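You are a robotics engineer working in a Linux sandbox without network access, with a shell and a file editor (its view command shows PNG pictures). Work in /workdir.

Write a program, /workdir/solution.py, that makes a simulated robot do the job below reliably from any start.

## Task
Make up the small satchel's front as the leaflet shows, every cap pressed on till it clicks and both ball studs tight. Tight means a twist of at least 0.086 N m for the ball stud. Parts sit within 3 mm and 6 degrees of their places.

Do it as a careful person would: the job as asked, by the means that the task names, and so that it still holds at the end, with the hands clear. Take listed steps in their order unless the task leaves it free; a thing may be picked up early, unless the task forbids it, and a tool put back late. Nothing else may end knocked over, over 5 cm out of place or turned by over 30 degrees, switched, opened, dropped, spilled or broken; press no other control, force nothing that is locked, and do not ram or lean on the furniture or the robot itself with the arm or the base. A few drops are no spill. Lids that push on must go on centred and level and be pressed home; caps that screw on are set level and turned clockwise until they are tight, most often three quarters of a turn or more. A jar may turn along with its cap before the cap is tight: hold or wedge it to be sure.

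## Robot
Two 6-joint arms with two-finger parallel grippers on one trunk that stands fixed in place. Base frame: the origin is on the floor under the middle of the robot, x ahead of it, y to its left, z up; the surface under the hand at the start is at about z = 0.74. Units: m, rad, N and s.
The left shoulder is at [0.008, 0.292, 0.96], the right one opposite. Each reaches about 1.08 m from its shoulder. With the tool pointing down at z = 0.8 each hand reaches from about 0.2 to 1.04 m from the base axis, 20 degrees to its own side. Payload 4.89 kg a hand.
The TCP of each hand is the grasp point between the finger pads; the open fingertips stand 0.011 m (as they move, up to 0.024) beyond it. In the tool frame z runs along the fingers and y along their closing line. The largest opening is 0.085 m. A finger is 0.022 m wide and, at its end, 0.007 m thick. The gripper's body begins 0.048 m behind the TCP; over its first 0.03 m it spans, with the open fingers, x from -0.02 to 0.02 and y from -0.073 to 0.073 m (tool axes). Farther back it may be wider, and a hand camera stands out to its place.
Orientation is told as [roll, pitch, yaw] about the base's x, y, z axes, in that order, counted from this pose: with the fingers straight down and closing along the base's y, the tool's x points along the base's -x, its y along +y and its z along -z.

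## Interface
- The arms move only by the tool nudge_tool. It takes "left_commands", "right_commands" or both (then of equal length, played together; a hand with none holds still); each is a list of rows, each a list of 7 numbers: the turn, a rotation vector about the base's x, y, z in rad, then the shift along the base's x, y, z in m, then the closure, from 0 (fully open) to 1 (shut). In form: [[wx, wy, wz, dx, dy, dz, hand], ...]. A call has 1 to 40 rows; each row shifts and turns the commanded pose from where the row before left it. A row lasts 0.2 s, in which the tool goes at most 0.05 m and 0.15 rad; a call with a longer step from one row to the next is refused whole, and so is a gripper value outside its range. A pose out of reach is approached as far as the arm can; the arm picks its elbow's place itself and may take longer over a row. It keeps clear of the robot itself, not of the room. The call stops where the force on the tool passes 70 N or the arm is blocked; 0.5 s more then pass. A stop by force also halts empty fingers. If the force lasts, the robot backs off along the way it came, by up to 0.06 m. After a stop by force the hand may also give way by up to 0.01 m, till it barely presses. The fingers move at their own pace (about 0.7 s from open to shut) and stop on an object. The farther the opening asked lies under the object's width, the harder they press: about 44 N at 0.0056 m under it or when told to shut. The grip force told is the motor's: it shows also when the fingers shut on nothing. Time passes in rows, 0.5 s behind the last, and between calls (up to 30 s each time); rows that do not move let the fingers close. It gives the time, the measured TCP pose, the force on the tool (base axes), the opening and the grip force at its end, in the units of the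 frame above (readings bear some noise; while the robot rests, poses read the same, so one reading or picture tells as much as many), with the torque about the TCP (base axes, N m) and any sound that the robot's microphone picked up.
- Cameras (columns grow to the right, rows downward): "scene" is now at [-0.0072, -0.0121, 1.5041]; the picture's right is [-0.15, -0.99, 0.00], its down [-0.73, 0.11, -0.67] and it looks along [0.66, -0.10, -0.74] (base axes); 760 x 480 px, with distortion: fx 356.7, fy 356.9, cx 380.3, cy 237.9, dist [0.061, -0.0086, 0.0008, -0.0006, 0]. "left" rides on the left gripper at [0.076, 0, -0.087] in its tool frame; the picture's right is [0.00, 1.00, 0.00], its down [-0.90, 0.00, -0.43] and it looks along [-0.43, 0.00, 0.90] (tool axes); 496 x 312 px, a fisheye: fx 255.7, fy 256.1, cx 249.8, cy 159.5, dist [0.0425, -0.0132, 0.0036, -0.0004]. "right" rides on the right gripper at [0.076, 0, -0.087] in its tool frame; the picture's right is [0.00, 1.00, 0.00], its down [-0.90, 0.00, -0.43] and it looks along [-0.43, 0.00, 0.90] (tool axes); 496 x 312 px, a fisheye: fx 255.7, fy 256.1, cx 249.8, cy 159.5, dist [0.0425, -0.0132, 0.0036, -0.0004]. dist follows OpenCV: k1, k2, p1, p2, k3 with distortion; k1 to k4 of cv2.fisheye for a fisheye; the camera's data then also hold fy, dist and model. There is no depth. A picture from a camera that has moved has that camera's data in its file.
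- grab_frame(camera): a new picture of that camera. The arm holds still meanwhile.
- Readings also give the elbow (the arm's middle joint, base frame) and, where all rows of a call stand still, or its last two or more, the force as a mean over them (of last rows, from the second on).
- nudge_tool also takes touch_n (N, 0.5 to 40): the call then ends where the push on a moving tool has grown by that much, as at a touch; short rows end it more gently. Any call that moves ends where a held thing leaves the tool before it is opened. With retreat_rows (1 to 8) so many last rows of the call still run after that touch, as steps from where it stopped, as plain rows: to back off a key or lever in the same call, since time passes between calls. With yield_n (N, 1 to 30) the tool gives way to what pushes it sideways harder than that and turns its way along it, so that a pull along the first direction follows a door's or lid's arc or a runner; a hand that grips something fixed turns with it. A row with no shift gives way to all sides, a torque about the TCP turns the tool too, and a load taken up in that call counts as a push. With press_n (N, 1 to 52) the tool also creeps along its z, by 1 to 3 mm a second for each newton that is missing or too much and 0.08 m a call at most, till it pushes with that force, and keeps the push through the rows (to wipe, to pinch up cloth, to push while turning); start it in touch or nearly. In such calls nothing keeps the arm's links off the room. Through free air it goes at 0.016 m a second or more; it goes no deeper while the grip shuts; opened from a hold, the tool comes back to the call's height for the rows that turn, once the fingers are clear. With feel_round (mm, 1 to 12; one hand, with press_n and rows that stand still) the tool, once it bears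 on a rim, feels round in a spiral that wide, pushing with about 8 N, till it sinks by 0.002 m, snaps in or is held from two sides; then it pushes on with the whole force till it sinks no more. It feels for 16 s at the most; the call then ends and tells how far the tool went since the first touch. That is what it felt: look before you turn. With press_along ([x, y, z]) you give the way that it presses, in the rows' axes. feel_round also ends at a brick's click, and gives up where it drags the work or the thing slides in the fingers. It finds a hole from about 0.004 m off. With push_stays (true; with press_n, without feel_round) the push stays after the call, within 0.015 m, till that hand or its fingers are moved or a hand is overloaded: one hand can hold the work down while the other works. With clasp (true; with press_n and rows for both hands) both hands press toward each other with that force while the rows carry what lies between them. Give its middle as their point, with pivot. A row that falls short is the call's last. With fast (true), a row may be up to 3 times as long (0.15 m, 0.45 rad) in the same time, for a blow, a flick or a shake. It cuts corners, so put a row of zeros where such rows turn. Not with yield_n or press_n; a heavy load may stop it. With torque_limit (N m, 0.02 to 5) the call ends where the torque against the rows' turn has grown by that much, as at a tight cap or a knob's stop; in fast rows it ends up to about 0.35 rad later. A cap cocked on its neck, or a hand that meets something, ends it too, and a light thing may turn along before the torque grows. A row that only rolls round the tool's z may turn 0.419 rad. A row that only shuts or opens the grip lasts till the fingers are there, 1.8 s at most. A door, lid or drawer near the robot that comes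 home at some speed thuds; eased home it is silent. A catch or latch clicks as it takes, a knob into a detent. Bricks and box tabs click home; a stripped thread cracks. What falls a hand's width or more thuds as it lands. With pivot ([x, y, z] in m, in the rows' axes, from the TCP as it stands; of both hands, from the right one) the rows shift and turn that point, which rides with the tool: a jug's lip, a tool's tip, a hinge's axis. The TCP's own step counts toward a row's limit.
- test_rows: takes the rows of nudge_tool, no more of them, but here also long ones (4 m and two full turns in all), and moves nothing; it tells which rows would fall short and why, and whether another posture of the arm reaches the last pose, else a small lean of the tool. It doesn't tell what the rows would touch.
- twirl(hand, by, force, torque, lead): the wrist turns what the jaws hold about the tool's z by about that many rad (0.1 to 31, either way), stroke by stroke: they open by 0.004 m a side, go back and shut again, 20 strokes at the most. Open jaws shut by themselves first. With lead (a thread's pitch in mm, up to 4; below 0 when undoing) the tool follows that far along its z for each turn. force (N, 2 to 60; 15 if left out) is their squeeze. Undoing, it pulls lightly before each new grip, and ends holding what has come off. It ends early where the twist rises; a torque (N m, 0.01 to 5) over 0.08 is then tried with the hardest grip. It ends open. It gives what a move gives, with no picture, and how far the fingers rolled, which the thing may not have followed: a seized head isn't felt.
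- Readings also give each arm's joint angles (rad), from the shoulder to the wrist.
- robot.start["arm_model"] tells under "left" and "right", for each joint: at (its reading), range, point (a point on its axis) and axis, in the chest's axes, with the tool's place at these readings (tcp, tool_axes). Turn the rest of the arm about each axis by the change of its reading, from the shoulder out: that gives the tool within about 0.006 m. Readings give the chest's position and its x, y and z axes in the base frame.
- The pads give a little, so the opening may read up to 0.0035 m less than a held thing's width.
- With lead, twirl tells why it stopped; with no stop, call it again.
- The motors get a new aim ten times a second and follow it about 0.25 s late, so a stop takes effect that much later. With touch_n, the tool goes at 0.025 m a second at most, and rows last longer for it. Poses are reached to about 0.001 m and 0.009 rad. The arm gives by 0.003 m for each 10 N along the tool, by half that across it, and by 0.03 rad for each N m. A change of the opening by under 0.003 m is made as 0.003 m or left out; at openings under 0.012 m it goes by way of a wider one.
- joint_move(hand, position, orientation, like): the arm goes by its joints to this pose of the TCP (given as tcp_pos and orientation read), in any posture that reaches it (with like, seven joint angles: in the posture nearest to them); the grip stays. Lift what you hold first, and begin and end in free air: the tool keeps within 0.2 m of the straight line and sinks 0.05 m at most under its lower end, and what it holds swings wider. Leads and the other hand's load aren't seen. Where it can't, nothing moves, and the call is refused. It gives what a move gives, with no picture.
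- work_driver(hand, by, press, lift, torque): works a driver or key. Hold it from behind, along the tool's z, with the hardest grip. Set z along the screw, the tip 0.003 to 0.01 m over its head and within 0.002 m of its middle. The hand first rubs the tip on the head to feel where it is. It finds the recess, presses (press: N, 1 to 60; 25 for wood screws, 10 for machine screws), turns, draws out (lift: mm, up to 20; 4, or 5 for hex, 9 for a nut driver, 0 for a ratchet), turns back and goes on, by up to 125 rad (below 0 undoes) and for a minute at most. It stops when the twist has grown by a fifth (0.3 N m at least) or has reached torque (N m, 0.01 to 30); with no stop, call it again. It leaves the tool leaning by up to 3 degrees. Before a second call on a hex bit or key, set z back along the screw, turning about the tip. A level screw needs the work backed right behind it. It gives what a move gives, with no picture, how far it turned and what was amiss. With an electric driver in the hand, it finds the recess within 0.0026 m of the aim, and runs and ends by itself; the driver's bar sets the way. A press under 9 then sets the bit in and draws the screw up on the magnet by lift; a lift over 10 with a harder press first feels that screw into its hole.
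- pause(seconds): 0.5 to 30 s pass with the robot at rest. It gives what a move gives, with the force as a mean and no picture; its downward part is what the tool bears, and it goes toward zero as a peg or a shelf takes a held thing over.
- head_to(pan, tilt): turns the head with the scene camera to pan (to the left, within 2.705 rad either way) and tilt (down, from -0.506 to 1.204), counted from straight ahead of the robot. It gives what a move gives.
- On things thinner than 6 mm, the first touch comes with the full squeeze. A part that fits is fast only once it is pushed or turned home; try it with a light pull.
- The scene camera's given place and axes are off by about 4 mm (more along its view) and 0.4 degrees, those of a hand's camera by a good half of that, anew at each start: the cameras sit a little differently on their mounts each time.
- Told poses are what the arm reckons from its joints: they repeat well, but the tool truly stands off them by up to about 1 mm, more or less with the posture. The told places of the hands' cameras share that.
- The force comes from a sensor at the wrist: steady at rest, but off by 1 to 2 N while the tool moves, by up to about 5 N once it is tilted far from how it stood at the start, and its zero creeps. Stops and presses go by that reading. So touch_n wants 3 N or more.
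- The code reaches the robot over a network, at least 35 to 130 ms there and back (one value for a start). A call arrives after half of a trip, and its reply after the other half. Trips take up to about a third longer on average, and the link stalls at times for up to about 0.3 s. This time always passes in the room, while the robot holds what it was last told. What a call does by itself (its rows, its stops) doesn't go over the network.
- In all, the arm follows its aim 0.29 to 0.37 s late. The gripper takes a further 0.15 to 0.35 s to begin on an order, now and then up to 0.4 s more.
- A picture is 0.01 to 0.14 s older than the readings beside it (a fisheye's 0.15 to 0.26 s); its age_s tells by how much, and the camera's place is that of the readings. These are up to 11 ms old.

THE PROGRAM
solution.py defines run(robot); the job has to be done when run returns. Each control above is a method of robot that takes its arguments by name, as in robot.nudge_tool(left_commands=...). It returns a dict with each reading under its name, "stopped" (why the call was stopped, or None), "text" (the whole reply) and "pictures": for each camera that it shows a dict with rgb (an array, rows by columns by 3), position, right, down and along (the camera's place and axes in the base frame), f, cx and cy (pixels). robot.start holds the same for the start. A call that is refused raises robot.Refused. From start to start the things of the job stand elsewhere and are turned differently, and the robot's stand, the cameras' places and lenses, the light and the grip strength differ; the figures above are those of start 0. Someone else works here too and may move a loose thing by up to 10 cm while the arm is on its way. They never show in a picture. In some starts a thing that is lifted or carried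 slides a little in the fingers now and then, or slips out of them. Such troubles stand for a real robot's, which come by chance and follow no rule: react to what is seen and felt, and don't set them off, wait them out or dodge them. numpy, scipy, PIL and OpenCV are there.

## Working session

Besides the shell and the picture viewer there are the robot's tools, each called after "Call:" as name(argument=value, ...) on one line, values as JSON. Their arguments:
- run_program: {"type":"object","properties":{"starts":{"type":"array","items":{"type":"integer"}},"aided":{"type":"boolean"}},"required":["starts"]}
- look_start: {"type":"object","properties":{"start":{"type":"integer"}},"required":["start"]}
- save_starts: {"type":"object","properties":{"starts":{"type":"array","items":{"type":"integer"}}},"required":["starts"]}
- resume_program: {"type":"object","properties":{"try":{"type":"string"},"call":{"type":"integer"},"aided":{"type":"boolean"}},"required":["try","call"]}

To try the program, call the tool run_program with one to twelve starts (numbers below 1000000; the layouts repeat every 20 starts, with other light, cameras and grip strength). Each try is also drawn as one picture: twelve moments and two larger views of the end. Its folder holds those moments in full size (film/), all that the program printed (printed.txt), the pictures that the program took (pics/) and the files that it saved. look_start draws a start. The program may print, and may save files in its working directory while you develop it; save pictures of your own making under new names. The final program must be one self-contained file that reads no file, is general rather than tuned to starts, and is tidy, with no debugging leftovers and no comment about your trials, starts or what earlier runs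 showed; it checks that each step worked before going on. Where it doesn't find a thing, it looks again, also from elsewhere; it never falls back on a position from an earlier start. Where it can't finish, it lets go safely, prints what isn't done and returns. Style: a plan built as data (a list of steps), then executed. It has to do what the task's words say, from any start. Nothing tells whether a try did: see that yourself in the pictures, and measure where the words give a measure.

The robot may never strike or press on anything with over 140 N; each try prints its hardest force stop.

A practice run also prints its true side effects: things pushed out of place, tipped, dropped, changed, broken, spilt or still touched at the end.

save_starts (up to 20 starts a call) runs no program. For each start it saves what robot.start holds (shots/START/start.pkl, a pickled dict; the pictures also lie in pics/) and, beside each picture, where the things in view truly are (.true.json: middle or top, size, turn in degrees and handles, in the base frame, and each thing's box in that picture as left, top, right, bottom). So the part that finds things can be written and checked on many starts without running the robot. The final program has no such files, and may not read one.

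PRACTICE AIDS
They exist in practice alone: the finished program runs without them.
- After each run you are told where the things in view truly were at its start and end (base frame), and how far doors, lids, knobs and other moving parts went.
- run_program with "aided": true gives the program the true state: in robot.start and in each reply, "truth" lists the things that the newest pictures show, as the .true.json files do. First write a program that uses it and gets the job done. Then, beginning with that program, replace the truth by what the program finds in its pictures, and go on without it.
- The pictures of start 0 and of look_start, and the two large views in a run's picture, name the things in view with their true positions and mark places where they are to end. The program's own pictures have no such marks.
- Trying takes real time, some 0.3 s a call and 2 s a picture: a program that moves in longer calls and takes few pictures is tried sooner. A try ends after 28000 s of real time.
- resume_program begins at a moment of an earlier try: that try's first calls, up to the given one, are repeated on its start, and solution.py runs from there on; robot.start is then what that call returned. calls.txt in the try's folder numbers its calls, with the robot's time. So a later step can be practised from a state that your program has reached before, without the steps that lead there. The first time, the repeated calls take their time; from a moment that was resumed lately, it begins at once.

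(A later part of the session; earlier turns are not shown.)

View /tmp/b.png

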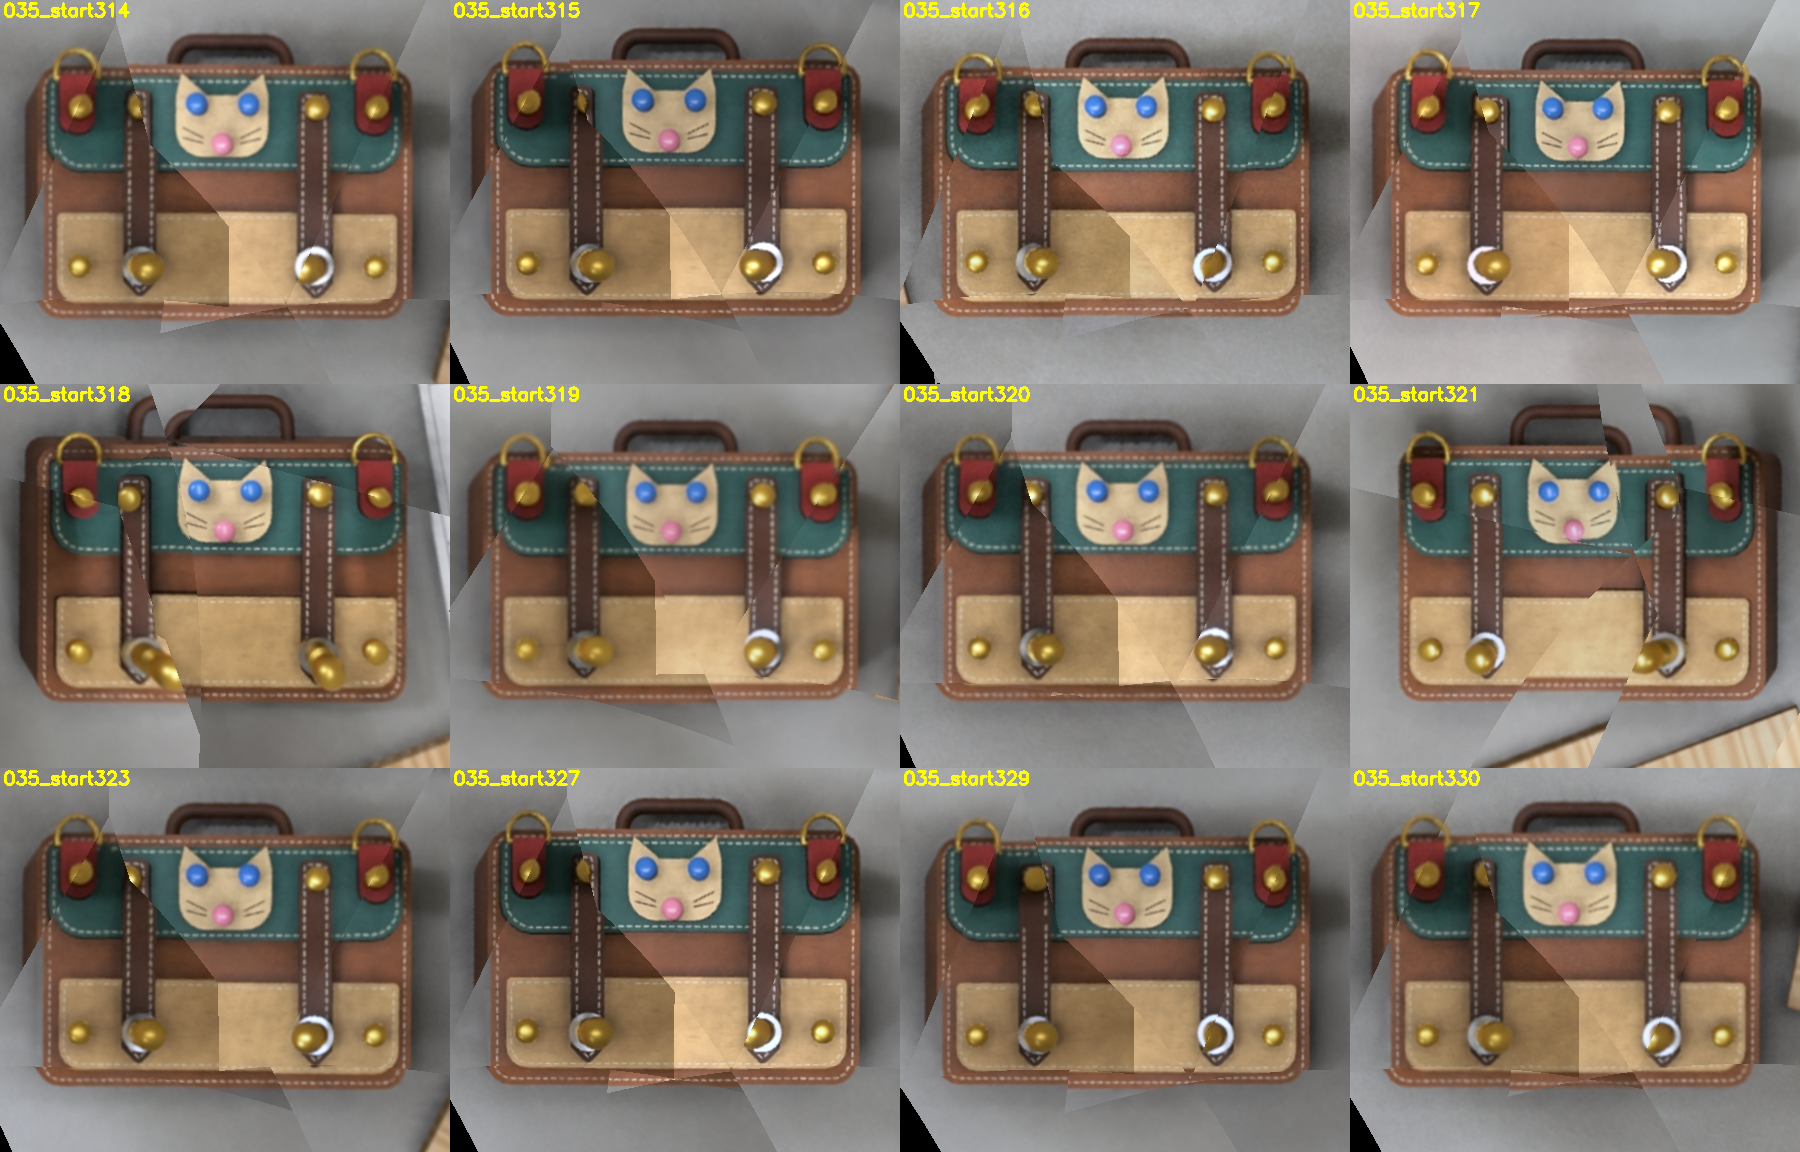

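```bash
cd /workdir; python3 - <<'E'
import cv2,numpy as np
d='runs/035_start327/pics/'
ims=[]
for n in ['318_left','323_left','343_left','407_right','463_left','468_left']:
    im=cv2.resize(cv2.imread(d+n+'.png'),None,fx=1.25,fy=1.25); cv2.putText(im,n,(3,16),0,0.6,(0,255,255),2); ims.append(im)
cv2.imwrite('/tmp/c.png',np.vstack([np.hstack(ims[:3]),np.hstack(ims[3:])]))
E
for r in 033 035; do for d in runs/${r}_start*; do echo "$(basename $d) slipped $(grep -c slipped $d/printed.txt) notinfingers $(grep -c 'not in the fingers' $d/printed.txt) missedgrasp $(grep -c 'did not get round' $d/printed.txt) other $(grep -c 'not where\|not seen\|not quite' $d/printed.txt)"; done; done
```

```text
033_start82 slipped 2 notinfingers 0 missedgrasp 1 other 0
033_start83 slipped 1 notinfingers 1 missedgrasp 0 other 0
033_start84 slipped 1 notinfingers 0 missedgrasp 0 other 0
033_start85 slipped 0 notinfingers 1 missedgrasp 0 other 0
033_start86 slipped 0 notinfingers 0 missedgrasp 0 other 0
033_start87 slipped 0 notinfingers 0 missedgrasp 0 other 0
033_start88 slipped 2 notinfingers 0 missedgrasp 0 other 0
033_start89 slipped 0 notinfingers 0 missedgrasp 0 other 1
033_start90 slipped 0 notinfingers 0 missedgrasp 0 other 0
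033_start91 slipped 0 notinfingers 0 missedgrasp 0 other 0
033_start92 slipped 1 notinfingers 1 missedgrasp 0 other 1
033_start93 slipped 0 notinfingers 0 missedgrasp 0 other 0
035_start314 slipped 1 notinfingers 0 missedgrasp 0 other 0
035_start315 slipped 0 notinfingers 0 missedgrasp 0 other 0
035_start316 slipped 1 notinfingers 0 missedgrasp 0 other 0
035_start317 slipped 0 notinfingers 1 missedgrasp 0 other 0
035_start318 slipped 1 notinfingers 0 missedgrasp 0 other 0
035_start319 slipped 0 notinfingers 2 missedgrasp 0 other 0
035_start320 slipped 0 notinfingers 0 missedgrasp 0 other 0
035_start321 slipped 0 notinfingers 0 missedgrasp 0 other 0
035_start323 slipped 2 notinfingers 0 missedgrasp 0 other 0
035_start327 slipped 1 notinfingers 1 missedgrasp 7 other 0
035_start329 slipped 2 notinfingers 0 missedgrasp 0 other 0
035_start330 slipped 0 notinfingers 0 missedgrasp 0 other 0
```

View /tmp/c.png

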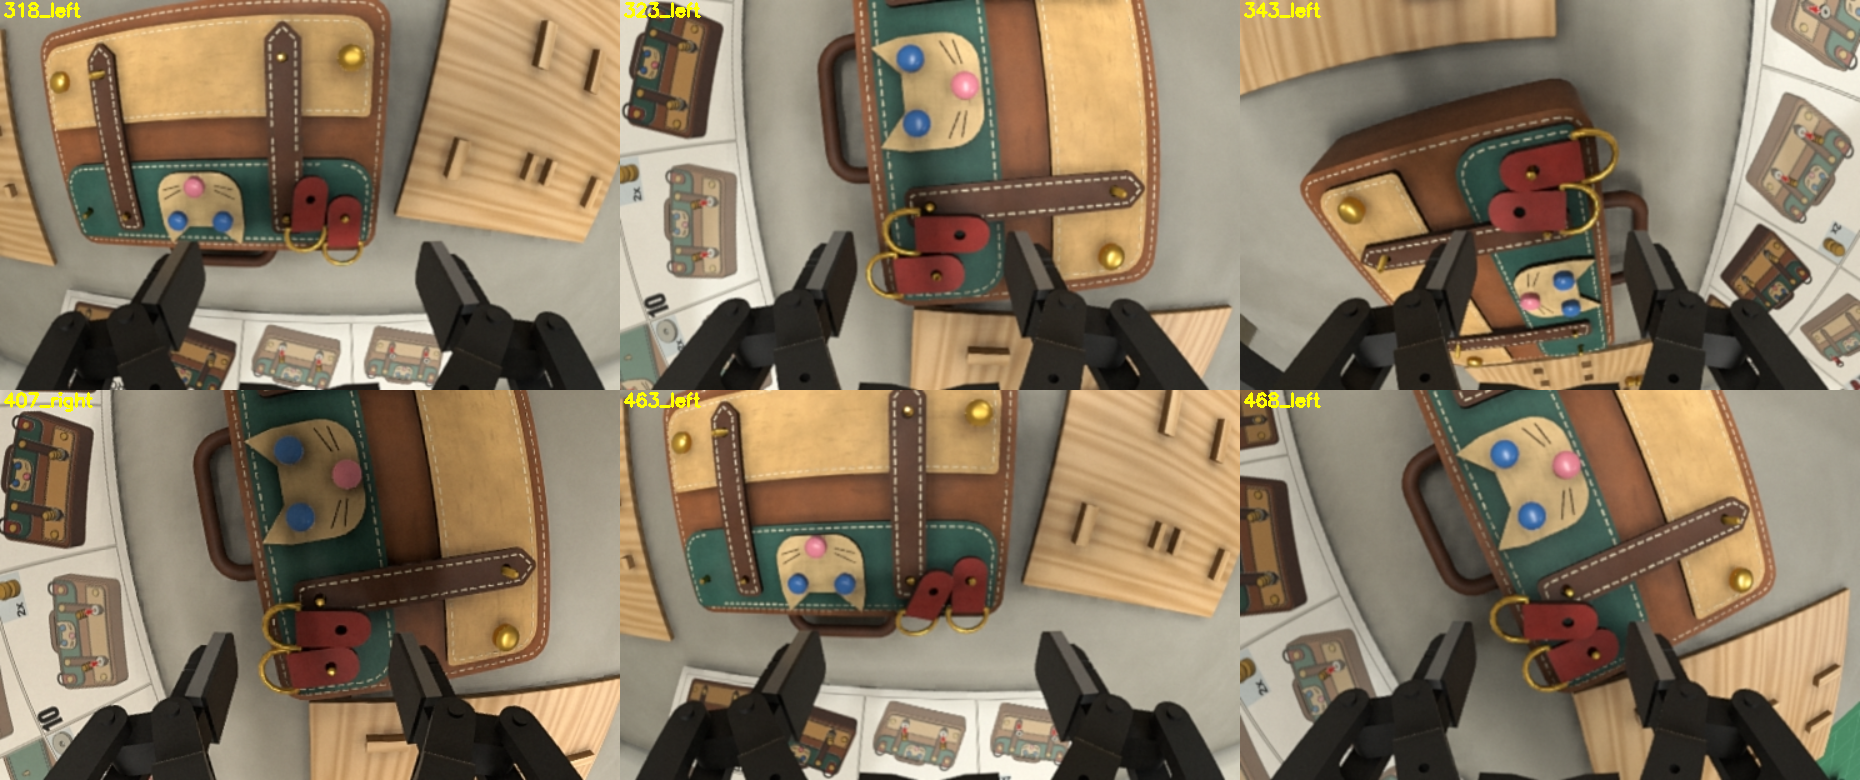

